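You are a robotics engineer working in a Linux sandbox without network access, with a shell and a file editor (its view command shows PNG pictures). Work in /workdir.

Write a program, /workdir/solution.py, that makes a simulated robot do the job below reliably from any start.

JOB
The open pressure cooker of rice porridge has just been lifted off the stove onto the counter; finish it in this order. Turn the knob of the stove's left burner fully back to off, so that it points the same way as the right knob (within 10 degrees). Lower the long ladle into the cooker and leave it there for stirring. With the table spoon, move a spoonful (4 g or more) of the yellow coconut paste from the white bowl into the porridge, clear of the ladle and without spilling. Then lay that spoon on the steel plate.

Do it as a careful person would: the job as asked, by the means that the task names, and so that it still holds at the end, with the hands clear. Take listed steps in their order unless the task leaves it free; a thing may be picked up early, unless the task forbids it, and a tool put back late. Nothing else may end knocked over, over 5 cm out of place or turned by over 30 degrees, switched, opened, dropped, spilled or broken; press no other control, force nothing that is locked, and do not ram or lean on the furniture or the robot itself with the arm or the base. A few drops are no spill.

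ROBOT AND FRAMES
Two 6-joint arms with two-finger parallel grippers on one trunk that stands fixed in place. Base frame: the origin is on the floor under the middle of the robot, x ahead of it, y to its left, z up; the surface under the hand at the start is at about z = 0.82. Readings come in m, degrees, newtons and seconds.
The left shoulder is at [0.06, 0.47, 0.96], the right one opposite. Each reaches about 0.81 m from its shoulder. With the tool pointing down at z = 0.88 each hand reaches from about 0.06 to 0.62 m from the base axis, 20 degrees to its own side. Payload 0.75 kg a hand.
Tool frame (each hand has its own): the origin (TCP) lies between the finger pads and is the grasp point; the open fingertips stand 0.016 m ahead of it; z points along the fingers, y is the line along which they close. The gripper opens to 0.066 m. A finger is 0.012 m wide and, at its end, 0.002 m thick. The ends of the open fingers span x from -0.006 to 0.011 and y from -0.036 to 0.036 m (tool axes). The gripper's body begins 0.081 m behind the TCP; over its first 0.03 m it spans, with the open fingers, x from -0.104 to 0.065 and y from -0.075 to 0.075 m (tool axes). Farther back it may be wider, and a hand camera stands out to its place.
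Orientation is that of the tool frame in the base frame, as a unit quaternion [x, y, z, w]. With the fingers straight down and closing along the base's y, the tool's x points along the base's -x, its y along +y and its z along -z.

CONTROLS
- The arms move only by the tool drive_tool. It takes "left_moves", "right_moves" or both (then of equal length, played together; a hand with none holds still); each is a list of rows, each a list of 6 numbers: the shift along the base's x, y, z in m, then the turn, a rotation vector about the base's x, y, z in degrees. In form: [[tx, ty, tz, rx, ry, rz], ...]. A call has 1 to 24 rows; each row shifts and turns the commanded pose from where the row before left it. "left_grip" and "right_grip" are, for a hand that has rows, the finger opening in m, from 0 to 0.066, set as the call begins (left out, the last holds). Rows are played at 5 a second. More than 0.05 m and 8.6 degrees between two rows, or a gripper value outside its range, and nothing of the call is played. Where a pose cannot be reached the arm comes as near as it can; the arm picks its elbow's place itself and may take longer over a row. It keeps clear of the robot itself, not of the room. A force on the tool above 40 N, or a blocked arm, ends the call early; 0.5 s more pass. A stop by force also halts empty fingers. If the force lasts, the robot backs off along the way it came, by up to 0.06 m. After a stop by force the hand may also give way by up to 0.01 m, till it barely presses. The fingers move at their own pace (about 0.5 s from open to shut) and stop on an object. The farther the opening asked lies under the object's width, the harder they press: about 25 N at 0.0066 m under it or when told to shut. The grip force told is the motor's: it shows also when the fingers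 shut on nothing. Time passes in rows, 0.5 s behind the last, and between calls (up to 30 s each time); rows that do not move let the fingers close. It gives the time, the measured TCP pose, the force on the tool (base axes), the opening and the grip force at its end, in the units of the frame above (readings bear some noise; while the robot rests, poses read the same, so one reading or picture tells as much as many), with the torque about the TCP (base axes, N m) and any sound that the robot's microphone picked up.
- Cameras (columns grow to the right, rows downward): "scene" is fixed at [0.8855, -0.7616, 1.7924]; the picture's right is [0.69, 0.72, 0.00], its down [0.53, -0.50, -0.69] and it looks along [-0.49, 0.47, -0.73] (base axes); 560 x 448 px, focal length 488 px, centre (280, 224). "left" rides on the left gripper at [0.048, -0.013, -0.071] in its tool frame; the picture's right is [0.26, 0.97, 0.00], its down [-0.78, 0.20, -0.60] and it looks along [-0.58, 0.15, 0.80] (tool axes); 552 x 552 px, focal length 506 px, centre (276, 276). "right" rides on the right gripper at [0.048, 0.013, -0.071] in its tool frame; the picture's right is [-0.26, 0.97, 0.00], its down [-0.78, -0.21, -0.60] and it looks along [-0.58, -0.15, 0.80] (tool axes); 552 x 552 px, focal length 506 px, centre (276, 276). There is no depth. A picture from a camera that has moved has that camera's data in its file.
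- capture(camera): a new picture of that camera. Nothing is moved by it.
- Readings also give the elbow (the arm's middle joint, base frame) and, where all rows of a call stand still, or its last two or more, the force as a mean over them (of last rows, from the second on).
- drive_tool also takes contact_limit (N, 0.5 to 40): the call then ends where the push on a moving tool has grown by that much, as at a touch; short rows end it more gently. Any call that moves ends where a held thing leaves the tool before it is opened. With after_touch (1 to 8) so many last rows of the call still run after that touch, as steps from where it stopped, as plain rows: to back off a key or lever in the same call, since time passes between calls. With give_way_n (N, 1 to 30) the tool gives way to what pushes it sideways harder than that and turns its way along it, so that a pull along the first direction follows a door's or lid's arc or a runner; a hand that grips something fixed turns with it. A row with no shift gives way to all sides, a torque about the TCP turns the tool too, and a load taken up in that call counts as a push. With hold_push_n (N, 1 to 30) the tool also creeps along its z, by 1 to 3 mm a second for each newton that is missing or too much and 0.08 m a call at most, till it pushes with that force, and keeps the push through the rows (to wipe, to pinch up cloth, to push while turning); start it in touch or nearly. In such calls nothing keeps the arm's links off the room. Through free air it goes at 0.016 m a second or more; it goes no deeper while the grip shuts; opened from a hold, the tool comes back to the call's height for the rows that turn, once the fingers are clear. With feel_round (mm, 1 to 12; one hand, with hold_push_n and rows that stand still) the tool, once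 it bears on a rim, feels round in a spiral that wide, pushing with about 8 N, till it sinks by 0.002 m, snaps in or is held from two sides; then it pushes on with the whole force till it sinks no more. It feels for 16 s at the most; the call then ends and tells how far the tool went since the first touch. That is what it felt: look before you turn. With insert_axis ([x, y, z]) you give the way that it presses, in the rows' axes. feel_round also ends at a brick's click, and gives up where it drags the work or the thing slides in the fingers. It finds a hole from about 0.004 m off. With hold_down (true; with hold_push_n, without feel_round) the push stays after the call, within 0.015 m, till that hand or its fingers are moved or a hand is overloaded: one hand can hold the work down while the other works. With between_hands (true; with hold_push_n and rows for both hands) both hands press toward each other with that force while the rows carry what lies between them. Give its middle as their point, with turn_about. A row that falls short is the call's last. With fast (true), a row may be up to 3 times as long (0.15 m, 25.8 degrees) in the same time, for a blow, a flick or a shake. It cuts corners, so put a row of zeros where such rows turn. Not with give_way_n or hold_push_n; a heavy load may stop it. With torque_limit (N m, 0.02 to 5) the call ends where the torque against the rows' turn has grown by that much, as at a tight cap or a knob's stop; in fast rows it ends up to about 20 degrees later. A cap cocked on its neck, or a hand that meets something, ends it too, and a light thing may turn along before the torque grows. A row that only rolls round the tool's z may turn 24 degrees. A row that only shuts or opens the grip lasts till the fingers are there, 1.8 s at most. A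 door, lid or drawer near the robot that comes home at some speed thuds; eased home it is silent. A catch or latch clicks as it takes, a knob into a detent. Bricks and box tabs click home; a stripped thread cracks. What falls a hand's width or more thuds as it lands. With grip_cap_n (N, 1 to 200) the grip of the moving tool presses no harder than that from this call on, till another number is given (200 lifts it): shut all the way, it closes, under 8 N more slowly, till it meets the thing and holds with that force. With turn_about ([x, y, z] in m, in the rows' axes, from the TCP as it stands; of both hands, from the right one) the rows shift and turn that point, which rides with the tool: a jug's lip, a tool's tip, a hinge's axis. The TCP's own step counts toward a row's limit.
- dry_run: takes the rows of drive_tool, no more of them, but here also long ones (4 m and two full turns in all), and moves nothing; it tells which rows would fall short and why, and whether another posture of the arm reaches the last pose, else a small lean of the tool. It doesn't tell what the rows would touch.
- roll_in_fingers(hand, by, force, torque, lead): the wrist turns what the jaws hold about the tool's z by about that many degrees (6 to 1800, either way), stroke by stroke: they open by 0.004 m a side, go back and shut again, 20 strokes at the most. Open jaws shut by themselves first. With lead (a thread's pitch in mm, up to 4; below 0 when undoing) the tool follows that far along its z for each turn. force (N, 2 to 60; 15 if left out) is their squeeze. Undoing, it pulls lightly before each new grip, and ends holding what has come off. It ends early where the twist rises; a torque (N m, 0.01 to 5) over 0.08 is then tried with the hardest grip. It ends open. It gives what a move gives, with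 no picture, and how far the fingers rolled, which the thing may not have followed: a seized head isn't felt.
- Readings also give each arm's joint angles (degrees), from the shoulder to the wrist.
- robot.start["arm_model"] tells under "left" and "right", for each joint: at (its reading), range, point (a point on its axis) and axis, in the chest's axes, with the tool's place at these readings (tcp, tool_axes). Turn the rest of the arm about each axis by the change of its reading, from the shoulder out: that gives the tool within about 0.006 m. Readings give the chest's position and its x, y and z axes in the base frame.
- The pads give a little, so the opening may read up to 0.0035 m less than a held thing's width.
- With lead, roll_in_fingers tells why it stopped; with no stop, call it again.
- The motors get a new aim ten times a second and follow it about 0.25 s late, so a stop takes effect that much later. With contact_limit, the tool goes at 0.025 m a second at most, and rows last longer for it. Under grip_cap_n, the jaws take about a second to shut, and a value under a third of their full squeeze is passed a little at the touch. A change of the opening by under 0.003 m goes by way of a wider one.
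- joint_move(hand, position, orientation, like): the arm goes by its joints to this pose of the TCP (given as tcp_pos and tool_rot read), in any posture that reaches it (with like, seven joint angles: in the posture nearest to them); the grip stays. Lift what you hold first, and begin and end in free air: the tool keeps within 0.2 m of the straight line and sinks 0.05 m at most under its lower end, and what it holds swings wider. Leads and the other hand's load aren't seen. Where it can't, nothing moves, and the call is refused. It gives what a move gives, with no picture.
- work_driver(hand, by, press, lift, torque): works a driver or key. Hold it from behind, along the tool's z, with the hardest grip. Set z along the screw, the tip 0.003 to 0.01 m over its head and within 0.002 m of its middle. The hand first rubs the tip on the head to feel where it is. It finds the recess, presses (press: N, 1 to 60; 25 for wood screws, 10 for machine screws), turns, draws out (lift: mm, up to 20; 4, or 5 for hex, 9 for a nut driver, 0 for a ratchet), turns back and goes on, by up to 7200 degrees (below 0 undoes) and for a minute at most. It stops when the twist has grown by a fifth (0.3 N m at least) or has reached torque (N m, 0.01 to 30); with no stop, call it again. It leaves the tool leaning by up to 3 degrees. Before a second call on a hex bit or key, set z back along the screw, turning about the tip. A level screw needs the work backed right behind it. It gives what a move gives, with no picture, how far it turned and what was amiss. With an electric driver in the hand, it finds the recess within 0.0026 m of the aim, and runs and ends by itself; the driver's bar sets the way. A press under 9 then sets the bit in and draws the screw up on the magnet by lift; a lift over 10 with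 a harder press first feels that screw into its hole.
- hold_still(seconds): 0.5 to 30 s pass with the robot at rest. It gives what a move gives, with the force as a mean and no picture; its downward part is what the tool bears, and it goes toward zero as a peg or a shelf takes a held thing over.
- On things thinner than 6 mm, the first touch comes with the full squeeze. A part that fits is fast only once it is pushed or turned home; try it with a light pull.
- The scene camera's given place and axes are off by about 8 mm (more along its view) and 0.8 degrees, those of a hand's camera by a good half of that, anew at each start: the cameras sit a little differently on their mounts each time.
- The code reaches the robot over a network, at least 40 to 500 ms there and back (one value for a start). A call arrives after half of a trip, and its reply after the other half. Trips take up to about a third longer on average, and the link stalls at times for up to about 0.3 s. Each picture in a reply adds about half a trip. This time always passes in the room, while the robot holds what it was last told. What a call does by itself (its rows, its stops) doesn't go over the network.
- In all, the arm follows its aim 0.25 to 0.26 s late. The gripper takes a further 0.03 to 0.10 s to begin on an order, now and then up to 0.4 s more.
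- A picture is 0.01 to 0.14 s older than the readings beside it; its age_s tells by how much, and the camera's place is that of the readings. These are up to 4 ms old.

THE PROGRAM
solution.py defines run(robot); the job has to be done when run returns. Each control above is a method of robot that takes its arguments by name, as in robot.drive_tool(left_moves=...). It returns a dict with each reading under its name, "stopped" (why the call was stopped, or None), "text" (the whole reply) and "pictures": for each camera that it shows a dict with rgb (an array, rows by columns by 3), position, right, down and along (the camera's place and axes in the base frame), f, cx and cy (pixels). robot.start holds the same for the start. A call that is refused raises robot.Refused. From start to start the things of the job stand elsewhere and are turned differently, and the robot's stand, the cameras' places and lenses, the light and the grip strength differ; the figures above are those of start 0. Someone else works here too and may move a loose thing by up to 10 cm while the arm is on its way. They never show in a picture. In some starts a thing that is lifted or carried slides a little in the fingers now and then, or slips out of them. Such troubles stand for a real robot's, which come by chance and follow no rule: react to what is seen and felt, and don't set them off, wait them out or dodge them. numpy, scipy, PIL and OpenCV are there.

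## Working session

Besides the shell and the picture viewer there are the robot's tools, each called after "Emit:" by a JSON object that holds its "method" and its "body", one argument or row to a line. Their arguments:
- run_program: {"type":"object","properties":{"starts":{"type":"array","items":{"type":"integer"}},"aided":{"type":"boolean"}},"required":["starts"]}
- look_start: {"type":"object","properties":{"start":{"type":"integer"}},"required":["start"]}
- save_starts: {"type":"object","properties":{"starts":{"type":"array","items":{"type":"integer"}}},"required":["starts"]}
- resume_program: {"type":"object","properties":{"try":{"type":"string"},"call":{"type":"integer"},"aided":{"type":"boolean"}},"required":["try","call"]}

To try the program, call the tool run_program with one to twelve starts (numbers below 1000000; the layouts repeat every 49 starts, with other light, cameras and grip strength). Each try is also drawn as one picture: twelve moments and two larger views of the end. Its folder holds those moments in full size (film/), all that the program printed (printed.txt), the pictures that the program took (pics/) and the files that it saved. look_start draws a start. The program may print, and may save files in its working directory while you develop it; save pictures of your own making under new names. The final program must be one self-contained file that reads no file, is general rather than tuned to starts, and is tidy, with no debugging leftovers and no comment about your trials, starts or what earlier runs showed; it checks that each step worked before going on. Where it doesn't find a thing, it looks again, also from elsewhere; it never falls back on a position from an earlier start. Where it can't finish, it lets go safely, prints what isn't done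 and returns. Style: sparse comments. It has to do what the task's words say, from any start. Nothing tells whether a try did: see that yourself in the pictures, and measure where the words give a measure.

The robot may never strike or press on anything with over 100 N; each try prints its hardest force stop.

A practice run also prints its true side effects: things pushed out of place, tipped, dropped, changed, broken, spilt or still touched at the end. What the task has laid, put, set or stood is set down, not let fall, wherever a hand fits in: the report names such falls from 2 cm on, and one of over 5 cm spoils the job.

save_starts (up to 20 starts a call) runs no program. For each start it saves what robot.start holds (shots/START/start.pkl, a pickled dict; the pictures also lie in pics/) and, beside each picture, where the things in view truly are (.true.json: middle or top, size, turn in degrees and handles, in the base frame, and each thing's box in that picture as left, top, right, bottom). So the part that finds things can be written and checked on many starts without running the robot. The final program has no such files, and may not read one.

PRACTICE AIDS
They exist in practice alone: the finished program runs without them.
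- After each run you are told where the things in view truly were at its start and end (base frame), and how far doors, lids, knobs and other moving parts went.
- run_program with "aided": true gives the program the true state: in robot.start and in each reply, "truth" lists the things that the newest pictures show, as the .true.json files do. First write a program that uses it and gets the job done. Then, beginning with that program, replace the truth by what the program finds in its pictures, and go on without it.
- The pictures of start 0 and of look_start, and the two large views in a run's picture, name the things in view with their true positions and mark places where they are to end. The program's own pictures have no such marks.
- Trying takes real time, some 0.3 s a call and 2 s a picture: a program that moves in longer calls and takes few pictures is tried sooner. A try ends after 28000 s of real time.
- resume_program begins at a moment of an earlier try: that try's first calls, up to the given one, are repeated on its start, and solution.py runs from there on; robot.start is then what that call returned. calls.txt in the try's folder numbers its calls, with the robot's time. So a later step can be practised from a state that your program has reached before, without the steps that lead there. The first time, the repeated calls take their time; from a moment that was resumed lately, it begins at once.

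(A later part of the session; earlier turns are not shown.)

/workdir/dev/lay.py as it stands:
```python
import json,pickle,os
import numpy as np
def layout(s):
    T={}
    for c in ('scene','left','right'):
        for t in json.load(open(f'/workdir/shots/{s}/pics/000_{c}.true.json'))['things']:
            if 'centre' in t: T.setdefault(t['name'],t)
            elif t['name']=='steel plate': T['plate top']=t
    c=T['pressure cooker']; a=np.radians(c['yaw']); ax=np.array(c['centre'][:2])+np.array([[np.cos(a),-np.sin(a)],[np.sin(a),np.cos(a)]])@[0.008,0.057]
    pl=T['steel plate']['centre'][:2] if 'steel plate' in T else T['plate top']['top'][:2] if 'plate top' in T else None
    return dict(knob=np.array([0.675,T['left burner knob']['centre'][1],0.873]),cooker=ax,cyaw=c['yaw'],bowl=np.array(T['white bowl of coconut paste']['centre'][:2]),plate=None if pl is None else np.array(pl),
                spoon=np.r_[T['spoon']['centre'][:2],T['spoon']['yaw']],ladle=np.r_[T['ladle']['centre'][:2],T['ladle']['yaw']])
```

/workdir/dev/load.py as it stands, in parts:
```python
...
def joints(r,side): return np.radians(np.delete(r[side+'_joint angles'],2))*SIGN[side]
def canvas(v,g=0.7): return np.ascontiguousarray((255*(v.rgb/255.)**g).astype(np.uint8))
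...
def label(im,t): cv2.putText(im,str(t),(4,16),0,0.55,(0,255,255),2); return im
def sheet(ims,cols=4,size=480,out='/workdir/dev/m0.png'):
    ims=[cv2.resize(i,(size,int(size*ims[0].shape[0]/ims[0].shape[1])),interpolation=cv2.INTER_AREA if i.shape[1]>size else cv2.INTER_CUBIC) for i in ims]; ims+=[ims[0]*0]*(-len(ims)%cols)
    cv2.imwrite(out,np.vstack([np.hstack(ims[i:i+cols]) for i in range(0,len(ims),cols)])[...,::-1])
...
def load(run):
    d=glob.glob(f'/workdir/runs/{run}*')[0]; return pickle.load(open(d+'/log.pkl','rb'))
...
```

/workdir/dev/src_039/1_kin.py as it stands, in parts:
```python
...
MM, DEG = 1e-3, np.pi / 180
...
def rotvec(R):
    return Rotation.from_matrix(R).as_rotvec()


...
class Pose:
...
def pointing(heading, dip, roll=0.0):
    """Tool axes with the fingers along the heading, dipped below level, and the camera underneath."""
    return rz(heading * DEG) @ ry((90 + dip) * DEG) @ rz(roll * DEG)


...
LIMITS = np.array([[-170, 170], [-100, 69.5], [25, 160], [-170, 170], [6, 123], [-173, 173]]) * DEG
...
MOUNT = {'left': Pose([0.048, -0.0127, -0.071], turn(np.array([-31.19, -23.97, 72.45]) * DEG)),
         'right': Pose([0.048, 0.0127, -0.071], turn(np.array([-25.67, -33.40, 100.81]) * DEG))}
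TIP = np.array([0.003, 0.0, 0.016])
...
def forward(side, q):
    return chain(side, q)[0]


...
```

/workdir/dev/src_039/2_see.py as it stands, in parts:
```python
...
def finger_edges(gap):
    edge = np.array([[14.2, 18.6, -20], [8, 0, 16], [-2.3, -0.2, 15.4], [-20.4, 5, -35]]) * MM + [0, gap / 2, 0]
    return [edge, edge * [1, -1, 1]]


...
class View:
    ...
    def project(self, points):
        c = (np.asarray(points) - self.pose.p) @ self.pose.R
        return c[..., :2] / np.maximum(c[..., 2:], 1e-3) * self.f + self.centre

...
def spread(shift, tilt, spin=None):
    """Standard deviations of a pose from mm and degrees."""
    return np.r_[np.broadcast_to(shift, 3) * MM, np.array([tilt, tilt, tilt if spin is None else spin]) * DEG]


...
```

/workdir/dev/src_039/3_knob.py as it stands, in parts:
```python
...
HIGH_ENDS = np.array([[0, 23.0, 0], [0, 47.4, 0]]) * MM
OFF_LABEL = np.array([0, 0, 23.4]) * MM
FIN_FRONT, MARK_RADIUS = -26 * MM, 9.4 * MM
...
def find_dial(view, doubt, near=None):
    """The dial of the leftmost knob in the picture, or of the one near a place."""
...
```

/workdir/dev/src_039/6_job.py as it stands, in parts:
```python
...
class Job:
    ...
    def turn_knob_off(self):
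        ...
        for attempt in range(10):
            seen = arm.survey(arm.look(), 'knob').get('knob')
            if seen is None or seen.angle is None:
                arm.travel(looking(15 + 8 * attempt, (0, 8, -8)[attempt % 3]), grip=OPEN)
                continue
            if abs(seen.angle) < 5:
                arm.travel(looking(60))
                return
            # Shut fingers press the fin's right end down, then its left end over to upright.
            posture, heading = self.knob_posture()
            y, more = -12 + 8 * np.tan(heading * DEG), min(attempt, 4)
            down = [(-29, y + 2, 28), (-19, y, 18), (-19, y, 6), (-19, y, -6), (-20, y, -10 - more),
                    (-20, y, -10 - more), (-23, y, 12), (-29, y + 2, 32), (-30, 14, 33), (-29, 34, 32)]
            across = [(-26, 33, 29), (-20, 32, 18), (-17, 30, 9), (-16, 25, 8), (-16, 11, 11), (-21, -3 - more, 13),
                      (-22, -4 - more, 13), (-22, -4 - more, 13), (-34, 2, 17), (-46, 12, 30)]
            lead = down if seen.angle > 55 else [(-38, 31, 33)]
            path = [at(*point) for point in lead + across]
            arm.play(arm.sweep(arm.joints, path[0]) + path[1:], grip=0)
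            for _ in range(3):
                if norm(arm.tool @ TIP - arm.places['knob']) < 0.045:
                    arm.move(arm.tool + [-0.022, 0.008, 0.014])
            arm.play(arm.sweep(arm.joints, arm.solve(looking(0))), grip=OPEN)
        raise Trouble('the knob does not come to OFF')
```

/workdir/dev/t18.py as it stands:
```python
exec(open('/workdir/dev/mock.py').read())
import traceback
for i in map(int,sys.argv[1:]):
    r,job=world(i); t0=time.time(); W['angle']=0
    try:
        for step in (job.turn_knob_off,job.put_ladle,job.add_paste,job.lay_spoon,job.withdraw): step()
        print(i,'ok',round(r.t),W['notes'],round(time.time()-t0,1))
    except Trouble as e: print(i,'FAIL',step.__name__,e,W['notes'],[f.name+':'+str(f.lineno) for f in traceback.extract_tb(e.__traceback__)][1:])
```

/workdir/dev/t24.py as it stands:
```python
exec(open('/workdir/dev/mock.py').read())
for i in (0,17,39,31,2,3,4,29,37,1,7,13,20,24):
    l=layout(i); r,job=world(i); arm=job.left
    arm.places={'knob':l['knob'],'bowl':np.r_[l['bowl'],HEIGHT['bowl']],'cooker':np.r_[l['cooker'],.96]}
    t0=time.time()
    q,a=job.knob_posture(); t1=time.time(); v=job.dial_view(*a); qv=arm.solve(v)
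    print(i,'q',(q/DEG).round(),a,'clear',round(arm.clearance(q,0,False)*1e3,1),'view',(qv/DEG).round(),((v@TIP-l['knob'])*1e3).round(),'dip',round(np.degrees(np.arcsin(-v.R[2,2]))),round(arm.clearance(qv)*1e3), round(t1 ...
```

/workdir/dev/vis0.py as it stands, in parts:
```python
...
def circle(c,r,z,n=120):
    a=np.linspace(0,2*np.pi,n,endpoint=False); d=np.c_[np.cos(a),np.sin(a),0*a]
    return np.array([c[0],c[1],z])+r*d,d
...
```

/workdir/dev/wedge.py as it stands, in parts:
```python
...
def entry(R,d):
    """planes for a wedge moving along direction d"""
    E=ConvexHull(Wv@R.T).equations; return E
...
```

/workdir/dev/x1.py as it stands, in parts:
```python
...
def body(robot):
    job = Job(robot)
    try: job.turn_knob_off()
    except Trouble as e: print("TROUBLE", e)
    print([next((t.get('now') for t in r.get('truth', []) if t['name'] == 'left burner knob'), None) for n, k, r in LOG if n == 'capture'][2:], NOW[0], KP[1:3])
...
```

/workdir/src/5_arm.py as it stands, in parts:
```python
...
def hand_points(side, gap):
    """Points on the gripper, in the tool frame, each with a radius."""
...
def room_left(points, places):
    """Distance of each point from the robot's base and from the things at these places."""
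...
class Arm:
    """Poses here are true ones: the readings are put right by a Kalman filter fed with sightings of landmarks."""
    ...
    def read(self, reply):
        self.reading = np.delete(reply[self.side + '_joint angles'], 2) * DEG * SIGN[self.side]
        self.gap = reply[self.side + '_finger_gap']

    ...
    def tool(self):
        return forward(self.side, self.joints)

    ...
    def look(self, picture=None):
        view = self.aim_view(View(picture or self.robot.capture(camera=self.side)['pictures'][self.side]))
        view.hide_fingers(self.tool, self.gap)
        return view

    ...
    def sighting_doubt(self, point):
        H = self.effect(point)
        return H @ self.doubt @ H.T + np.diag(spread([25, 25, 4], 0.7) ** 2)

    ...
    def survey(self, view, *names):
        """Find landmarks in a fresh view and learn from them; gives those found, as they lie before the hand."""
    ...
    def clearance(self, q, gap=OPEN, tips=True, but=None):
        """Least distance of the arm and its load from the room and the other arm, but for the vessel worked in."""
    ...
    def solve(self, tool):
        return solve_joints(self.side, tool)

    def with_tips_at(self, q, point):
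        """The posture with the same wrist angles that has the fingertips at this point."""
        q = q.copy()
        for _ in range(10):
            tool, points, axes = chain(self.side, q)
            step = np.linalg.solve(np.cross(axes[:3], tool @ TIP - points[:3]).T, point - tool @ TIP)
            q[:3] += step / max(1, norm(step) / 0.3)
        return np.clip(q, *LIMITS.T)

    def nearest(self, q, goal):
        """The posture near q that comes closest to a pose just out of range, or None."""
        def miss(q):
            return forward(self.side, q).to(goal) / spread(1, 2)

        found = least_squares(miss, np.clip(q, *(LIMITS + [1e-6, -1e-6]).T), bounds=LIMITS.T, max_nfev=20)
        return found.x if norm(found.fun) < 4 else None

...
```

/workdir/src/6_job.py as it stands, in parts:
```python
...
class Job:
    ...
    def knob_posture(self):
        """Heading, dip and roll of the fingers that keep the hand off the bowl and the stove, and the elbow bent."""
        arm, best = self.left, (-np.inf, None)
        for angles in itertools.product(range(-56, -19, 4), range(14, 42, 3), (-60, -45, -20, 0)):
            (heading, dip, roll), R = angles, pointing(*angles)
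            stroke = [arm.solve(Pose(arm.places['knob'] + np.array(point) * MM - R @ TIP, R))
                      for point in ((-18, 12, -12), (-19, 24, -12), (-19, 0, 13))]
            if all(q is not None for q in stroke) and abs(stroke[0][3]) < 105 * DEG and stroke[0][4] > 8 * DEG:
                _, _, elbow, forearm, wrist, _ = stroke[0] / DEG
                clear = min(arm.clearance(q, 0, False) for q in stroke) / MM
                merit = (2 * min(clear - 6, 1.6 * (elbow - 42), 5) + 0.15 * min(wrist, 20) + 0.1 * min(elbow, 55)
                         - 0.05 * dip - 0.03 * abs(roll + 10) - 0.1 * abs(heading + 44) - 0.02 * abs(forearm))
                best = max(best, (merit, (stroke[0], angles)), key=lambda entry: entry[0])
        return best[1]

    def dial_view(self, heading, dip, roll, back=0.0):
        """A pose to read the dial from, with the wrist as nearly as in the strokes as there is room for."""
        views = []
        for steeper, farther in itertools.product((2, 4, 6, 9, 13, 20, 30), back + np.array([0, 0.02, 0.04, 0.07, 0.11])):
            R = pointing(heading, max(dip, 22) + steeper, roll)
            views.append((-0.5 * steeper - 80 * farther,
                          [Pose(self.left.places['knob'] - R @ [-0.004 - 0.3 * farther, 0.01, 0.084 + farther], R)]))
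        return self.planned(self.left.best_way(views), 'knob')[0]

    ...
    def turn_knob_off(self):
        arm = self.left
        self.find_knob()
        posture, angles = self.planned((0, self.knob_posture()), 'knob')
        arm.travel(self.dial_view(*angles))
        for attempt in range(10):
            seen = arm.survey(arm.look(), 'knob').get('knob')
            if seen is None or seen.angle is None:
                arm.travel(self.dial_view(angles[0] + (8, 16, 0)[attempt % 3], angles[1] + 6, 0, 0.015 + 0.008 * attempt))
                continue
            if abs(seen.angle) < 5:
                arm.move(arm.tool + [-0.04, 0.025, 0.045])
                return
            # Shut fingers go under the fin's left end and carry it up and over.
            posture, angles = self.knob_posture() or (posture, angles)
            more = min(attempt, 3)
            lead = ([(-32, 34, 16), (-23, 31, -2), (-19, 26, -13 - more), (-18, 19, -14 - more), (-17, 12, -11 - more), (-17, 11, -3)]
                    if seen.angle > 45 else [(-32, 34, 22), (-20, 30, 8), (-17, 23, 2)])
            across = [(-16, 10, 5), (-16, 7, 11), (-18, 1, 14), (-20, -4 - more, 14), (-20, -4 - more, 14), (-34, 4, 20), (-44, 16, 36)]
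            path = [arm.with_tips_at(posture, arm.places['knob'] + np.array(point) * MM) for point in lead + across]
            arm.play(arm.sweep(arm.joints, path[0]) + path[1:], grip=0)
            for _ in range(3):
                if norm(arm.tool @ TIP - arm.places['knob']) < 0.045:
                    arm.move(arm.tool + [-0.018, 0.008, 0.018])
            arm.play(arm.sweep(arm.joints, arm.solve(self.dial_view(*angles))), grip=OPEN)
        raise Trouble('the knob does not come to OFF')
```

```bash
cd /workdir/dev; cat > t29.py <<'E'
exec(open('/workdir/dev/load.py').read())
L=load('041_start66')
print([ (j['range']) for j in L[0][2]['arm_model']['left']['joints']] if 'joints' in L[0][2]['arm_model']['left'] else L[0][2]['arm_model']['left'].keys())
for i in (6,7,8,10,12,14,16):
    n,k,r=L[i]
    if 'wanted' in r:
        s=r['snap']['left']; q=joints(r,'left'); a=Arm.__new__(Arm); a.side='left'; a.state=s['state']; a.reading=q; a.held=None; a.gap=0; a.obstacles=np.zeros((0,4)); a.places=s['places']
        b=a.body(a.joints,0); rl=room_left(b[:,:3],{'bowl':s['places']['bowl']})-b[:,3]; j=rl.argmin()
        print(i,(q/DEG).round(1),(r['wanted'][1]/DEG).round(1),r['left_wrist_torque'],'bowl gap',round(rl[j]*1e3,1),hand_points('left',0)[j]*1e3 if j<len(hand_points('left',0)) else 'fore', 'low',round((b[:,2]-b[:,3]).min()*1e3-820))
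print(s['state'][:7]/DEG,s['places'])
ims=[]
for i,(n,k,r) in enumerate(L):
    if n=='capture' and 'left' not in r['pictures']:
        for c,p in r['pictures'].items():
            im=canvas(View(p)); ims.append(cv2.resize(im[150:330,370:550],(552,552),interpolation=cv2.INTER_CUBIC) if c=='scene' else im)
sheet(ims,2,600)
E
python3 t29.py
```

```text
dict_keys(['at', 'range', 'point', 'axis', 'slides', 'tcp', 'tool_axes'])
6 [-40.3  67.3  34.9 -46.9  10.4   7.6] [-40.2  67.6  34.  -45.7  11.2   6.4] [0.1, 0.2, -0.22] bowl gap 17.2 [ 65.   -0.7 -93.    0. ] low 30
8 [-40.2  69.   33.2 -46.3  10.7   7. ] [-40.2  69.   33.2 -45.7  11.2   6.4] [-0.03, -0.17, 0.18] bowl gap 15.7 [   0.    0. -120.   32.] low 20
10 [-40.2  69.8  31.6 -43.7  11.2   4.3] [-40.2  69.5  32.3 -45.7  11.2   6.4] [-0.13, -0.16, 0.19] bowl gap 16.2 [   0.    0. -120.   32.] low 20
12 [-40.2  69.6  32.1 -45.4  11.    6. ] [-40.2  69.5  32.5 -45.7  11.2   6.4] [-0.05, 0.03, -0.04] bowl gap 15.7 [   0.    0. -120.   32.] low 20
16 [-40.4  67.3  35.4 -44.8  10.8   5.6] [-40.4  67.1  35.6 -45.7  11.2   6.4] [0.11, 0.29, -0.26] bowl gap 15.2 [ 65.   -0.7 -93.    0. ] low 26
[ 0.34 -0.04 -0.09 -4.16 -0.94  0.83 -0.  ] {'bowl': array([0.49, 0.06, 0.88]), 'plate': array([0.37, 0.29, 0.84]), 'knob': array([ 0.67, -0.04,  0.87]), 'cooker': array([ 0.44, -0.17,  0.96])}
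```

View /workdir/dev/m0.png

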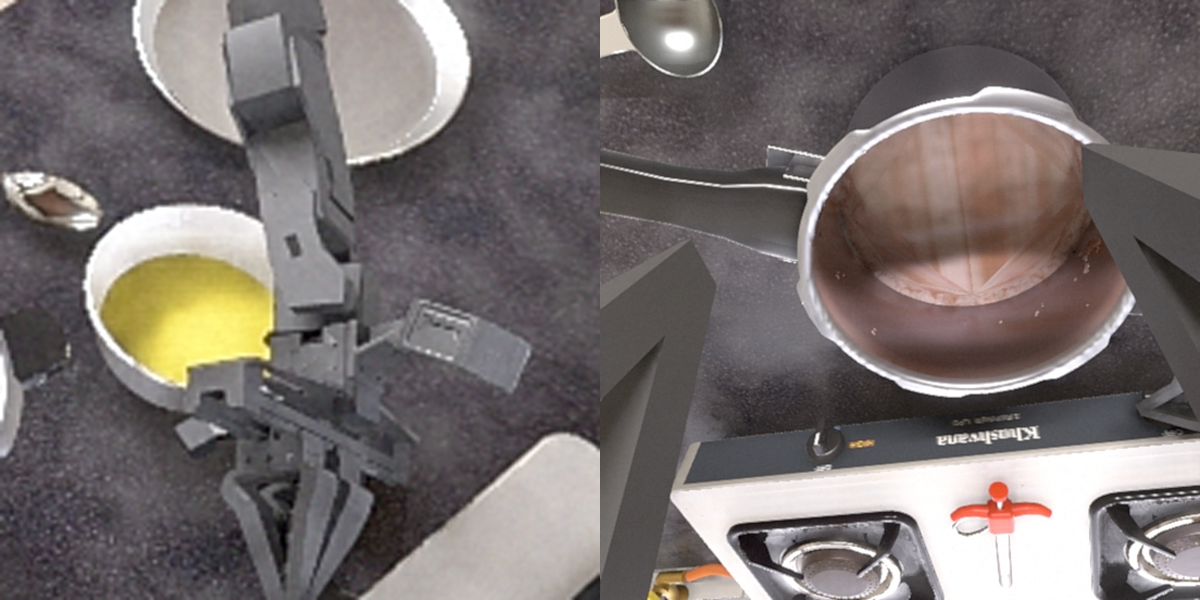

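```bash
cd /workdir; python3 - <<'E'
p='src/6_job.py'; s=open(p).read()
a=s.index("        for angles in itertools.product(range(-56"); b=s.index("    def dial_view")
s=s[:a]+'''        for angles in itertools.product(range(-56, -19, 4), range(14, 42, 3), (-45, -20, 0)):
            (heading, dip, roll), R = angles, pointing(*angles)
            q, other = (arm.solve(Pose(arm.places['knob'] + np.array(point) * MM - R @ TIP, R))
                        for point in ((-21, -16, -7), (-17, 24, 5)))
            if q is not None and abs(q[3]) < 105 * DEG and q[4] > 8 * DEG:
                _, _, elbow, forearm, wrist, _ = q / DEG
                clear = min(arm.clearance(q, 0, False), arm.clearance(other, 0, False)) / MM
                merit = (2 * min(clear - 5, 1.3 * (elbow - 39), 4) + 0.15 * min(wrist, 20) + 0.1 * min(elbow, 55)
                         + 0.12 * dip - 0.1 * abs(roll + 12) - 0.2 * abs(heading + 24) - 0.02 * abs(forearm - 20))
                best = max(best, (merit, (q, angles)), key=lambda entry: entry[0])
        return best[1]

'''+s[b:]
a=s.index("            # Shut fingers go under"); b=s.index("            path = [arm.with_tips_at")
s=s[:a]+'''            # Shut fingers press the fin's right end down, then its left end over to upright.
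            posture, angles = self.knob_posture() or (posture, angles)
            y, more = -12 + 8 * np.tan(max(angles[0], -48) * DEG), min(attempt, 3)
            down = [(-29, y + 2, 26), (-20, y, 16), (-19, y, 4), (-20, y, -8), (-20, y, -14 - more),
                    (-21, y + 1, -14 - more), (-25, y + 1, 12), (-31, y + 5, 31), (-31, 16, 32), (-29, 34, 26)]
            across = [(-22, 33, 14), (-18, 29, 4), (-17, 21, 2), (-16, 12, 8), (-18, 4, 13), (-21, -4 - more, 14),
                      (-22, -5 - more, 14), (-34, 2, 20), (-44, 14, 36)]
            lead = down if seen.angle > 55 else [(-34, 34, 30)]
'''+s[b:]
open(p,'w').write(s)
p='src/5_arm.py'; s=open(p).read()
a=s.index("    def with_tips_at"); b=s.index("    def nearest")
s=s[:a]+'''    def with_tips_at(self, posture, point):
        """The fingertips at a point with the wrist as in this posture, unless shoulder or elbow run out of range."""
        def miss(q):
            return np.r_[(forward(self.side, q) @ TIP - point) / MM, (q - posture)[3:] / DEG]

        low, high = LIMITS.T + np.array([[0, 0, 9, 0, 0, 0], [0, -1.2, 0, 0, 0, 0]]) * DEG
        return least_squares(miss, np.clip(posture, low + 1e-3, high - 1e-3), bounds=(low, high), xtol=1e-3).x

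'''+s[b:]
open(p,'w').write(s)
E
dev/mk.sh x1; cd dev; cat >> t24.py <<'E'
    t0=time.time(); P=[arm.with_tips_at(q,l['knob']+np.array(p)*MM) for p in ((-20,-21,-14),(-29,34,26),(-17,21,2))]
    if i in (0,17): print([((p/DEG).round(1),((forward('left',p)@TIP-l['knob'])*1e3).round(1)) for p in P],time.time()-t0)
E
python3 t24.py;  python3 t18.py 0 17
```

```text
0 q [-37.  68.  37. -68.  15.  72.] (-52, 20, 0) clear 0.8 view [-34.  50.  58. -47.  21.  55.] [-46.  43.  29.] dip 31 14 0.05 0.0
[(array([-37.9,  68.3,  37. , -67.8,  13.2,  72.3]), array([-22.1, -19.2, -13.1])), (array([-34.6,  53.3,  56.3, -67.8,  15. ,  72.2]), array([-29.,  34.,  26.])), (array([-34.8,  60.1,  48.3, -67.8,  15. ,  72.2]), array([-17.,  21.,   2.]))] 0.02053689956665039
17 q [-40.  66.  38. -24.  10. -20.] (-44, 23, -45) clear 11.2 view [-38.  49.  57. -18.  17. -25.] [-49.  31.  38.] dip 32 23 0.06 0.0
[(array([-40. ,  68.3,  35.6, -23.9,   9.4, -19.7]), array([-20.5, -20.6, -13.8])), (array([-37.2,  52.4,  56.1, -23.9,   9.7, -19.7]), array([-29.,  34.,  26.])), (array([-37.4,  59.1,  48.4, -23.9,   9.7, -19.7]), array([-17.,  21.,   2.]))] 0.01286172866821289
39 q [-38.  66.  42. -97.   9.  80.] (-48, 17, -20) clear 8.9 view [-36.  49.  59. -37.  17.  22.] [-49.  37.  32.] dip 31 22 0.06 0.0
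31 q [-39.  61.  39.   4.  28. -50.] (-36, 38, -45) clear 5.8 view [-37.  45.  58.   2.  27. -48.] [-48.  20.  45.] dip 40 42 0.13 0.0
2 q [-37.  59.  45.  -6.  21. -38.] (-40, 35, -45) clear 13.8 view [-36.  44.  63. -10.  20. -33.] [-48.  25.  43.] dip 37 35 0.13 0.0
3 q [-42.  60.  44.  41.  24. -68.] (-24, 32, -20) clear 6.7 view [-43.  45.  64.  44.  22. -73.] [-58.  13.  35.] dip 34 18 0.13 0.0
4 q [-36.  60.  44. -16.  23.  19.] (-44, 35, 0) clear 13.0 view [-34.  44.  65. -24.  20.  28.] [-49.  33.  35.] dip 37 21 0.13 0.0
29 q [-41.  60.  42.  25.  25. -51.] (-28, 35, -20) clear 14.4 view [-41.  45.  62.  27.  23. -53.] [-55.  16.  38.] dip 37 27 0.14 0.0
37 q [-42.  62.  40.  32.  29. -59.] (-24, 35, -20) clear 11.5 view [-42.  46.  60.  34.  27. -62.] [-56.  12.  38.] dip 37 26 0.15 0.0
1 q [-42.  60.  44.  41.  24. -68.] (-24, 32, -20) clear 28.2 view [-43.  45.  64.  44.  22. -73.] [-58.  13.  35.] dip 34 36 0.15 0.0
7 q [-38.  54.  51.  22.  29. -49.] (-24, 41, -20) clear 25.2 view [-38.  41.  64.  20.  30. -47.] [-52.  10.  44.] dip 43 34 0.12 0.0
13 q [-36.  53.  53.   7.  25.  -9.] (-32, 41, 0) clear 10.8 view [-35.  40.  68.   4.  26.  -6.] [-52.  20.  41.] dip 43 30 0.11 0.0
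20 q [-40.  60.  44.  17.  23. -40.] (-32, 35, -20) clear 11.9 view [-39.  44.  64.  16.  20. -40.] [-54.  20.  38.] dip 37 27 0.12 0.0
24 q [-40.  60.  44.  17.  23. -40.] (-32, 35, -20) clear 12.9 view [-39.  46.  57.  11.  29. -34.] [-52.  18.  42.] dip 41 13 0.11 0.0
0 ok 132 ['rel ladle', 'rel spoon', 'rel spoon'] 2.2
17 ok 114 ['rel ladle', 'rel spoon'] 1.3
```

Emit:
{"method": "run_program", "body": {
  "starts": [0,66,17,39,31,2,4,1],
  "aided": true
}}

```text
start 0: the program ran to its end; ended at 15 s after 8 calls; force stops 0; side effects: none; picture: runs/043_start0/film.png
truly, at the start (base frame, m): left burner knob middle [0.666, -0.03, 0.873], turned to 90.0 degrees (shut 0.0, open 180.0); ladle middle [0.322, -0.579, 0.825], turned -87.0 degrees; pressure cooker middle [0.506, -0.277, 0.89], turned 6.0 degrees; spoon middle [0.281, 0.014, 0.829], turned -72.0 degrees; white bowl of coconut paste middle [0.492, 0.043, 0.85], turned 138.0 degrees; steel plate top [0.358, 0.412, 0.821], turned 6.0 degrees; steel plate middle [0.358, 0.412, 0.83], turned 6.0 degrees; steel bowl middle [0.585, 0.46, 0.845], turned -90.0 degrees; steel bowl middle [0.58, 0.605, 0.845], turned -90.0 degrees
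truly, at the end (base frame, m): left burner knob middle [0.666, -0.03, 0.873], turned to -0.0 degrees (shut 0.0, open 180.0); ladle middle [0.322, -0.579, 0.825], turned -87.0 degrees; pressure cooker middle [0.506, -0.277, 0.89], turned 6.0 degrees; spoon middle [0.281, 0.014, 0.829], turned -72.0 degrees; white bowl of coconut paste middle [0.492, 0.043, 0.85], turned 138.0 degrees; lighter button middle [0.717, -0.182, 0.916], slid to -0.0 (shut 0.0, open 0.014); left burner head middle [0.844, 0.0, 0.914], turned -90.0 degrees; left pan support middle [0.844, 0.0, 0.919], turned -90.0 degrees; pressure weight middle [0.735, 0.215, 0.837], turned -90.0 degrees; gas lighter middle [0.805, -0.189, 0.915], turned -94.0 degrees; gas stove middle [0.824, -0.197, 0.867], turned -90.0 degrees; right burner knob middle [0.666, -0.341, 0.873], turned to 0.0 degrees (shut 0.0, open 180.0); steel bowl middle [0.585, 0.46, 0.845], turned -90.0 degrees
truly, parts that move: left burner knob turns from 0 (shut) to 180 (open) degrees: 90 at the start, -0 to 90 on the way, -0 at the end; lighter button slides from 0 (shut) to 14 (open) mm: -0 at the start, -0 to -0 on the way, -0 at the end; right burner knob turns from 0 (shut) to 180 (open) degrees: 0 at the start, 0 to 0 on the way, 0 at the end
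[-0.0] 14.9 [(-40, 26, -45)]

start 66: the program ran to its end; ended at 27 s after 17 calls; force stops 2, the hardest at 40 N; side effects: none; picture: runs/043_start66/film.png
truly, at the start (base frame, m): left burner knob middle [0.666, -0.03, 0.873], turned to 90.0 degrees (shut 0.0, open 180.0); ladle middle [0.298, -0.447, 0.825], turned -89.0 degrees; pressure cooker middle [0.432, -0.227, 0.89], turned 0.0 degrees; spoon middle [0.312, 0.061, 0.829], turned 22.0 degrees; white bowl of coconut paste middle [0.496, 0.071, 0.85], turned -10.0 degrees; steel plate top [0.378, 0.302, 0.821], turned -11.0 degrees; steel plate middle [0.378, 0.302, 0.83], turned -11.0 degrees
truly, at the end (base frame, m): left burner knob middle [0.668, -0.032, 0.873], turned to -0.0 degrees (shut 0.0, open 180.0); ladle middle [0.298, -0.447, 0.825], turned -89.0 degrees; pressure cooker middle [0.432, -0.227, 0.89], turned 0.0 degrees; spoon middle [0.312, 0.061, 0.829], turned 22.0 degrees; white bowl of coconut paste middle [0.496, 0.071, 0.85], turned -10.0 degrees; steel plate top [0.378, 0.302, 0.821], turned -11.0 degrees; lighter button middle [0.719, -0.184, 0.916], slid to -0.0 (shut 0.0, open 0.014); left burner head middle [0.846, -0.002, 0.914], turned -90.0 degrees; left pan support middle [0.846, -0.002, 0.919], turned -90.0 degrees; gas lighter middle [0.808, -0.19, 0.915], turned -94.0 degrees; gas stove middle [0.827, -0.198, 0.867], turned -90.0 degrees; steel plate middle [0.378, 0.302, 0.83], turned -11.0 degrees; right burner knob middle [0.669, -0.343, 0.873], turned to 0.0 degrees (shut 0.0, open 180.0)
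truly, parts that move: left burner knob turns from 0 (shut) to 180 (open) degrees: 90 at the start, -0 to 90 on the way, -0 at the end; lighter button slides from 0 (shut) to 14 (open) mm: -0 at the start, -0 to -0 on the way, -0 at the end; right burner knob turns from 0 (shut) to 180 (open) degrees: 0 at the start, 0 to 0 on the way, 0 at the end
 !! #5 ['stopped in row 23 (left hand): at 40 N (the reading']
 !! #9 ['stopped in row 9 (left hand): at 40 N (the readings']
[25.8, 5.4, -0.0] 27.2 [(-44, 23, -45), (-48, 20, -45)]

start 17: the program ran to its end; ended at 23 s after 13 calls; force stops 1, the hardest at 40 N; side effects: none; picture: runs/043_start17/film.png
truly, at the start (base frame, m): left burner knob middle [0.666, -0.03, 0.873], turned to 90.0 degrees (shut 0.0, open 180.0); ladle middle [0.298, -0.447, 0.825], turned -89.0 degrees; pressure cooker middle [0.432, -0.227, 0.89], turned 0.0 degrees; spoon middle [0.312, 0.061, 0.829], turned 22.0 degrees; white bowl of coconut paste middle [0.496, 0.071, 0.85], turned -10.0 degrees; steel plate top [0.378, 0.302, 0.821], turned -11.0 degrees; steel plate middle [0.378, 0.302, 0.83], turned -11.0 degrees
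truly, at the end (base frame, m): left burner knob middle [0.666, -0.031, 0.873], turned to -0.0 degrees (shut 0.0, open 180.0); ladle middle [0.298, -0.447, 0.825], turned -89.0 degrees; pressure cooker middle [0.432, -0.227, 0.89], turned 0.0 degrees; spoon middle [0.312, 0.061, 0.829], turned 22.0 degrees; white bowl of coconut paste middle [0.496, 0.072, 0.85], turned -10.0 degrees; lighter button middle [0.717, -0.183, 0.916], slid to -0.0 (shut 0.0, open 0.014); left burner head middle [0.845, -0.001, 0.914], turned -90.0 degrees; left pan support middle [0.845, -0.001, 0.919], turned -90.0 degrees; gas lighter middle [0.806, -0.189, 0.915], turned -94.0 degrees; gas stove middle [0.825, -0.198, 0.867], turned -90.0 degrees; steel plate middle [0.378, 0.302, 0.83], turned -11.0 degrees; right burner knob middle [0.667, -0.342, 0.873], turned to 0.0 degrees (shut 0.0, open 180.0); steel bowl middle [0.585, 0.46, 0.845], turned -90.0 degrees
truly, parts that move: left burner knob turns from 0 (shut) to 180 (open) degrees: 90 at the start, -0 to 90 on the way, -0 at the end; lighter button slides from 0 (shut) to 14 (open) mm: -0 at the start, -0 to -0 on the way, -0 at the end; right burner knob turns from 0 (shut) to 180 (open) degrees: 0 at the start, 0 to 0 on the way, 0 at the end
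 !! #5 ['stopped in row 15 (left hand): at 40 N (the reading']
[61.6, -0.0] 23.1 [(-44, 23, -45), (-52, 17, 0)]

start 39: the program ran to its end; ended at 15 s after 9 calls; force stops 0; side effects: none; picture: runs/043_start39/film.png
truly, at the start (base frame, m): left burner knob middle [0.666, -0.03, 0.873], turned to 90.0 degrees (shut 0.0, open 180.0); ladle middle [0.298, -0.447, 0.825], turned -89.0 degrees; pressure cooker middle [0.492, -0.289, 0.89], turned -5.0 degrees; spoon middle [0.296, 0.077, 0.829], turned 112.0 degrees; white bowl of coconut paste middle [0.472, 0.042, 0.85], turned -56.0 degrees; steel plate top [0.309, 0.315, 0.821], turned 84.0 degrees; steel plate middle [0.309, 0.315, 0.83], turned 84.0 degrees; steel bowl middle [0.585, 0.46, 0.845], turned -90.0 degrees; steel bowl middle [0.58, 0.605, 0.845], turned -90.0 degrees
truly, at the end (base frame, m): left burner knob middle [0.666, -0.03, 0.873], turned to 0.0 degrees (shut 0.0, open 180.0); ladle middle [0.298, -0.447, 0.825], turned -89.0 degrees; pressure cooker middle [0.492, -0.289, 0.89], turned -5.0 degrees; spoon middle [0.296, 0.077, 0.829], turned 112.0 degrees; white bowl of coconut paste middle [0.472, 0.043, 0.85], turned -54.0 degrees; steel plate top [0.309, 0.315, 0.821], turned 84.0 degrees; pressure weight middle [0.735, 0.215, 0.837], turned -90.0 degrees; left burner head middle [0.844, 0.0, 0.914], turned -90.0 degrees; left pan support middle [0.844, 0.0, 0.919], turned -90.0 degrees; lighter button middle [0.716, -0.183, 0.916], slid to -0.0 (shut 0.0, open 0.014); gas lighter middle [0.805, -0.189, 0.915], turned -94.0 degrees; gas stove middle [0.824, -0.197, 0.867], turned -90.0 degrees; steel plate middle [0.309, 0.315, 0.83], turned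 84.0 degrees; right burner knob middle [0.666, -0.341, 0.873], turned to 0.0 degrees (shut 0.0, open 180.0); steel bowl middle [0.585, 0.46, 0.845], turned -90.0 degrees
truly, parts that move: left burner knob turns from 0 (shut) to 180 (open) degrees: 90 at the start, 0 to 90 on the way, 0 at the end; lighter button slides from 0 (shut) to 14 (open) mm: -0 at the start, -0 to -0 on the way, -0 at the end; right burner knob turns from 0 (shut) to 180 (open) degrees: 0 at the start, 0 to 0 on the way, 0 at the end
[0.0] 14.7 [(-52, 14, -20)]

start 31: the program ran to its end; ended at 22 s after 11 calls; force stops 0; side effects: none; picture: runs/043_start31/film.png
truly, at the start (base frame, m): left burner knob middle [0.666, 0.02, 0.873], turned to 90.0 degrees (shut 0.0, open 180.0); ladle middle [0.29, -0.165, 0.825], turned 98.0 degrees; pressure cooker middle [0.503, -0.3, 0.89], turned 12.0 degrees; spoon middle [0.32, 0.11, 0.829], turned -60.0 degrees; white bowl of coconut paste middle [0.499, 0.059, 0.85], turned -134.0 degrees; steel plate top [0.366, 0.364, 0.821], turned -63.0 degrees; steel plate middle [0.366, 0.364, 0.83], turned -63.0 degrees
truly, at the end (base frame, m): left burner knob middle [0.666, 0.02, 0.873], turned to -0.0 degrees (shut 0.0, open 180.0); ladle middle [0.29, -0.165, 0.825], turned 98.0 degrees; pressure cooker middle [0.503, -0.3, 0.89], turned 12.0 degrees; spoon middle [0.32, 0.11, 0.829], turned -60.0 degrees; white bowl of coconut paste middle [0.499, 0.059, 0.85], turned -134.0 degrees; steel plate top [0.366, 0.364, 0.821], turned -63.0 degrees; pressure weight middle [0.735, 0.265, 0.837], turned -90.0 degrees; left burner head middle [0.844, 0.05, 0.914], turned -90.0 degrees; left pan support middle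 [0.844, 0.05, 0.919], turned -90.0 degrees; lighter button middle [0.717, -0.133, 0.916], slid to -0.0 (shut 0.0, open 0.014); gas lighter middle [0.805, -0.139, 0.915], turned -94.0 degrees; steel plate middle [0.366, 0.364, 0.83], turned -63.0 degrees; gas stove middle [0.824, -0.147, 0.867], turned -90.0 degrees; steel bowl middle [0.585, 0.51, 0.845], turned -90.0 degrees; right burner knob middle [0.666, -0.291, 0.873], turned to 0.0 degrees (shut 0.0, open 180.0)
truly, parts that move: left burner knob turns from 0 (shut) to 180 (open) degrees: 90 at the start, -0 to 90 on the way, -0 at the end; lighter button slides from 0 (shut) to 14 (open) mm: -0 at the start, -0 to -0 on the way, -0 at the end; right burner knob turns from 0 (shut) to 180 (open) degrees: 0 at the start, 0 to 0 on the way, 0 at the end
[30.2, -0.0] 21.4 [(-56, 29, 0), (-56, 29, 0)]

start 2: the program ran to its end; ended at 15 s after 8 calls; force stops 0; side effects: none; picture: runs/043_start2/film.png
truly, at the start (base frame, m): left burner knob middle [0.666, 0.02, 0.873], turned to 90.0 degrees (shut 0.0, open 180.0); ladle middle [0.298, -0.397, 0.825], turned -89.0 degrees; pressure cooker middle [0.432, -0.177, 0.89], turned 0.0 degrees; spoon middle [0.305, 0.096, 0.829], turned -168.0 degrees; white bowl of coconut paste middle [0.49, 0.099, 0.85], turned -85.0 degrees; steel plate top [0.336, 0.323, 0.821], turned 160.0 degrees; steel plate middle [0.336, 0.323, 0.83], turned 160.0 degrees
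truly, at the end (base frame, m): left burner knob middle [0.666, 0.02, 0.873], turned to -0.0 degrees (shut 0.0, open 180.0); ladle middle [0.298, -0.397, 0.825], turned -89.0 degrees; pressure cooker middle [0.432, -0.177, 0.89], turned 0.0 degrees; spoon middle [0.305, 0.096, 0.829], turned -168.0 degrees; white bowl of coconut paste middle [0.49, 0.099, 0.85], turned -85.0 degrees; steel plate top [0.336, 0.323, 0.821], turned 160.0 degrees; lighter button middle [0.716, -0.133, 0.916], slid to -0.0 (shut 0.0, open 0.014); left burner head middle [0.844, 0.05, 0.914], turned -90.0 degrees; left pan support middle [0.844, 0.05, 0.919], turned -90.0 degrees; gas lighter middle [0.805, -0.139, 0.915], turned -94.0 degrees; gas stove middle [0.824, -0.147, 0.867], turned -90.0 degrees; steel plate middle [0.336, 0.323, 0.83], turned 160.0 degrees; right burner knob middle [0.666, -0.291, 0.873], turned to 0.0 degrees (shut 0.0, open 180.0)
truly, parts that move: left burner knob turns from 0 (shut) to 180 (open) degrees: 90 at the start, -0 to 90 on the way, -0 at the end; lighter button slides from 0 (shut) to 14 (open) mm: -0 at the start, -0 to -0 on the way, -0 at the end; right burner knob turns from 0 (shut) to 180 (open) degrees: 0 at the start, 0 to 0 on the way, 0 at the end
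[-0.0] 15.3 [(-36, 38, -20)]

start 4: the program ran to its end; ended at 22 s after 14 calls; force stops 0; side effects: none; picture: runs/043_start4/film.png
truly, at the start (base frame, m): left burner knob middle [0.666, 0.02, 0.873], turned to 90.0 degrees (shut 0.0, open 180.0); ladle middle [0.298, -0.397, 0.825], turned -89.0 degrees; pressure cooker middle [0.507, -0.201, 0.89], turned 7.0 degrees; spoon middle [0.31, 0.113, 0.829], turned -125.0 degrees; white bowl of coconut paste middle [0.469, 0.092, 0.85], turned 5.0 degrees; steel plate top [0.352, 0.372, 0.821], turned 156.0 degrees; steel plate middle [0.352, 0.372, 0.83], turned 156.0 degrees
truly, at the end (base frame, m): left burner knob middle [0.666, 0.02, 0.873], turned to -0.0 degrees (shut 0.0, open 180.0); ladle middle [0.298, -0.397, 0.825], turned -89.0 degrees; pressure cooker middle [0.506, -0.203, 0.89], turned 6.0 degrees; spoon middle [0.31, 0.113, 0.829], turned -125.0 degrees; white bowl of coconut paste middle [0.469, 0.092, 0.85], turned 5.0 degrees; steel plate top [0.352, 0.372, 0.821], turned 156.0 degrees; lighter button middle [0.716, -0.133, 0.916], slid to -0.0 (shut 0.0, open 0.014); left burner head middle [0.844, 0.05, 0.914], turned -90.0 degrees; left pan support middle [0.844, 0.05, 0.919], turned -90.0 degrees; pressure weight middle [0.735, 0.265, 0.837], turned -90.0 degrees; gas lighter middle [0.805, -0.139, 0.915], turned -94.0 degrees; gas stove middle [0.824, -0.147, 0.867], turned -90.0 degrees; right burner knob middle [0.666, -0.291, 0.873], turned to 0.0 degrees (shut 0.0, open 180.0); steel plate middle [0.352, 0.372, 0.83], turned 156.0 degrees
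truly, parts that move: left burner knob turns from 0 (shut) to 180 (open) degrees: 90 at the start, -0 to 90 on the way, -0 at the end; lighter button slides from 0 (shut) to 14 (open) mm: -0 at the start, -0 to -0 on the way, -0 at the end; right burner knob turns from 0 (shut) to 180 (open) degrees: 0 at the start, 0 to 0 on the way, 0 at the end
[47.4, 41.5, -0.0] 21.9 [(-32, 35, 0), (-28, 35, 0)]

start 1: the program ran to its end; ended at 40 s after 23 calls; force stops 3, the hardest at 41 N; side effects: none; picture: runs/043_start1/film.png
truly, at the start (base frame, m): left burner knob middle [0.666, 0.02, 0.873], turned to 90.0 degrees (shut 0.0, open 180.0); ladle middle [0.301, -0.163, 0.825], turned 88.0 degrees; pressure cooker middle [0.476, -0.243, 0.89], turned 5.0 degrees; spoon middle [0.292, 0.101, 0.829], turned 155.0 degrees; white bowl of coconut paste middle [0.488, 0.166, 0.85], turned 96.0 degrees; steel plate top [0.386, 0.447, 0.821], turned -92.0 degrees
truly, at the end (base frame, m): left burner knob middle [0.671, 0.017, 0.873], turned to 0.0 degrees (shut 0.0, open 180.0); ladle middle [0.301, -0.163, 0.825], turned 88.0 degrees; pressure cooker middle [0.476, -0.243, 0.89], turned 5.0 degrees; spoon middle [0.292, 0.101, 0.829], turned 155.0 degrees; white bowl of coconut paste middle [0.488, 0.166, 0.85], turned 96.0 degrees; steel plate top [0.386, 0.447, 0.821], turned -92.0 degrees; lighter button middle [0.721, -0.134, 0.916], slid to -0.0 (shut 0.0, open 0.014); left burner head middle [0.849, 0.048, 0.914], turned -90.0 degrees; left pan support middle [0.849, 0.048, 0.919], turned -90.0 degrees; gas lighter middle [0.81, -0.141, 0.915], turned -94.0 degrees; gas stove middle [0.83, -0.149, 0.867], turned -90.0 degrees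; right burner knob middle [0.671, -0.294, 0.873], turned to 0.0 degrees (shut 0.0, open 180.0); steel plate middle [0.386, 0.447, 0.83], turned -92.0 degrees
truly, parts that move: left burner knob turns from 0 (shut) to 180 (open) degrees: 90 at the start, 0 to 90 on the way, 0 at the end; lighter button slides from 0 (shut) to 14 (open) mm: -0 at the start, -0 to -0 on the way, -0 at the end; right burner knob turns from 0 (shut) to 180 (open) degrees: 0 at the start, 0 to 0 on the way, 0 at the end
 !! #7 ['stopped in row 18 (left hand): at 40 N (the reading']
 !! #13 ['stopped in row 10 (left hand): at 40 N (the reading']
 !! #18 ['stopped in row 9 (left hand): at 41 N (the readings']
[90.0, 8.7, 8.7, 7.5, 0.0] 39.3 [(-24, 26, -20), (-24, 26, -20)]
```

```bash
cd /workdir/dev; cat > t30.py <<'E'
exec(open('/workdir/dev/load.py').read())
def arm_at(L,i,side='left'):
    s=L[i][2]['snap'][side]; a=Arm.__new__(Arm); vars(a).update({k:(Pose(v[1],v[2]) if isinstance(v,tuple) else v) for k,v in s.items()}); a.places=dict(a.places); a.state=a.state.copy(); a.doubt=a.doubt.copy()
    for n,k,r in L[:i+1]:
        if side+'_finger_gap' in r: a.read(r)
    return a
if __name__=='__main__':
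  ims=[]
  for run in sys.argv[1:]:
    L=load(run)
    for i,(n,k,r) in enumerate(L):
        if n=='capture' and 'left' in r['pictures'] and i<16:
            a=arm_at(L,i); v=a.look(r['pictures']['left']); before=a.places.get('knob')
            d=find_dial(v,a.sighting_doubt(before),before) if before is not None else None
            im=canvas(v,.55)
            if d:
                for p in [*HIGH_ENDS,OFF_LABEL,[0,0,0],[FIN_FRONT,0,0]]: cv2.circle(im,tuple(np.int32(v.project(d@p)+.5).tolist()),2,(0,255,0),-1)
                raw=(d.p-before)*1e3; f=a.survey(v,'knob')['knob']
                print(run,i,'raw-prior',raw,'post seen-place',(f.p-a.places['knob'])*1e3,'tilt',rotvec(f.R)/DEG,'sd',np.sqrt(np.diag(np.linalg.inv(d.information+np.diag(spread(300,1.5)**-2))))[:3]*1e3,'sup',d.support,d.angle and round(d.angle),'place',a.places['knob'][:2]*1e3,a.state[:6]/DEG)
            for e in finger_edges(a.gap):
                for p in e[1:3]: cv2.circle(im,tuple(np.int32(v.project(a.tool@p)+.5).tolist()),2,(255,0,0),-1)
            if i>2: ims.append(label(im[::-1,::-1].copy(),f'{run} {i}'))
    print('mount',(a.mount.p-MOUNT['left'].p)*1e3)
  sheet(ims[:8],4,450)
E
python3 t30.py 043_start1 043_start4
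```

```text
043_start1 2 raw-prior [ -3.2  -16.8   -2.65] post seen-place [ 0.1  -1.45 -0.5 ] tilt [-0.11 -0.37 -0.6 ] sd [3.14 1.52 2.05] sup 1.0 90 place [673.29 -44.78] [ 0.38  0.08 -0.1  -3.72 -1.16  0.81]
043_start1 4 raw-prior [-3.89  2.86 -0.74] post seen-place [-0.95  0.29 -0.57] tilt [ 0.13 -0.09 -0.26] sd [0.96 0.72 0.36] sup 1.0 90 place [669.48 -42.63] [ 0.38  0.01 -0.12 -3.9  -0.9   0.63]
043_start1 8 raw-prior [ 2.74 -2.08  0.06] post seen-place [ 1.84 -1.23  0.09] tilt [-0.21 -0.24  0.03] sd [1.79 0.54 0.78] sup 1.0 62 place [671.4  -42.41] [ 0.47  0.02 -0.1  -3.9  -0.96  0.69]
043_start1 12 raw-prior [ 1.39 -1.77  0.31] post seen-place [ 0.95 -1.15  0.15] tilt [-0.26  0.28  0.42] sd [1.04 1.05 0.37] sup 1.0 1 place [671.77 -43.21] [ 0.44  0.04 -0.1  -3.81 -1.03  0.77]
mount [0.34 2.69 1.8 ]
043_start4 2 raw-prior [19.87 26.1   3.2 ] post seen-place [ 3.47  1.61 -0.98] tilt [0.08 0.57 1.62] sd [4.3  1.01 2.28] sup 0.75 90 place [662.33  16.88] [-0.6   0.11  0.25  0.4   0.01 -2.88]
043_start4 4 raw-prior [10.94  3.06 -0.91] post seen-place [2.85 1.   0.01] tilt [-0.42  0.01  0.01] sd [1.83 0.52 0.85] sup 1.0 91 place [670.87  19.81] [-0.6   0.1   0.31  0.95  0.01 -3.11]
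043_start4 7 raw-prior [ 3.82  0.06 -0.85] post seen-place [ 1.77 -0.12 -0.45] tilt [-0.72  0.13 -0.11] sd [1.72 0.51 0.63] sup 1.0 47 place [673.66  20.66] [-0.53  0.11  0.4   1.2  -0.18 -2.98]
043_start4 10 raw-prior [ 0.64 -1.58 -0.61] post seen-place [ 0.49 -1.03 -0.35] tilt [-0.49  0.13  0.16] sd [1.68 0.44 0.61] sup 1.0 41 place [674.24  20.99] [-0.49  0.09  0.38  1.25 -0.05 -2.8 ]
043_start4 13 raw-prior [ 0.67 -0.67  0.39] post seen-place [ 0.54 -0.5   0.29] tilt [-0.44  0.37  0.43] sd [1.68 0.4  0.55] sup 1.0 1 place [674.73  21.41] [-0.45  0.1   0.39  1.32 -0.03 -2.67]
mount [ 3.3  -3.53 -2.86]
```

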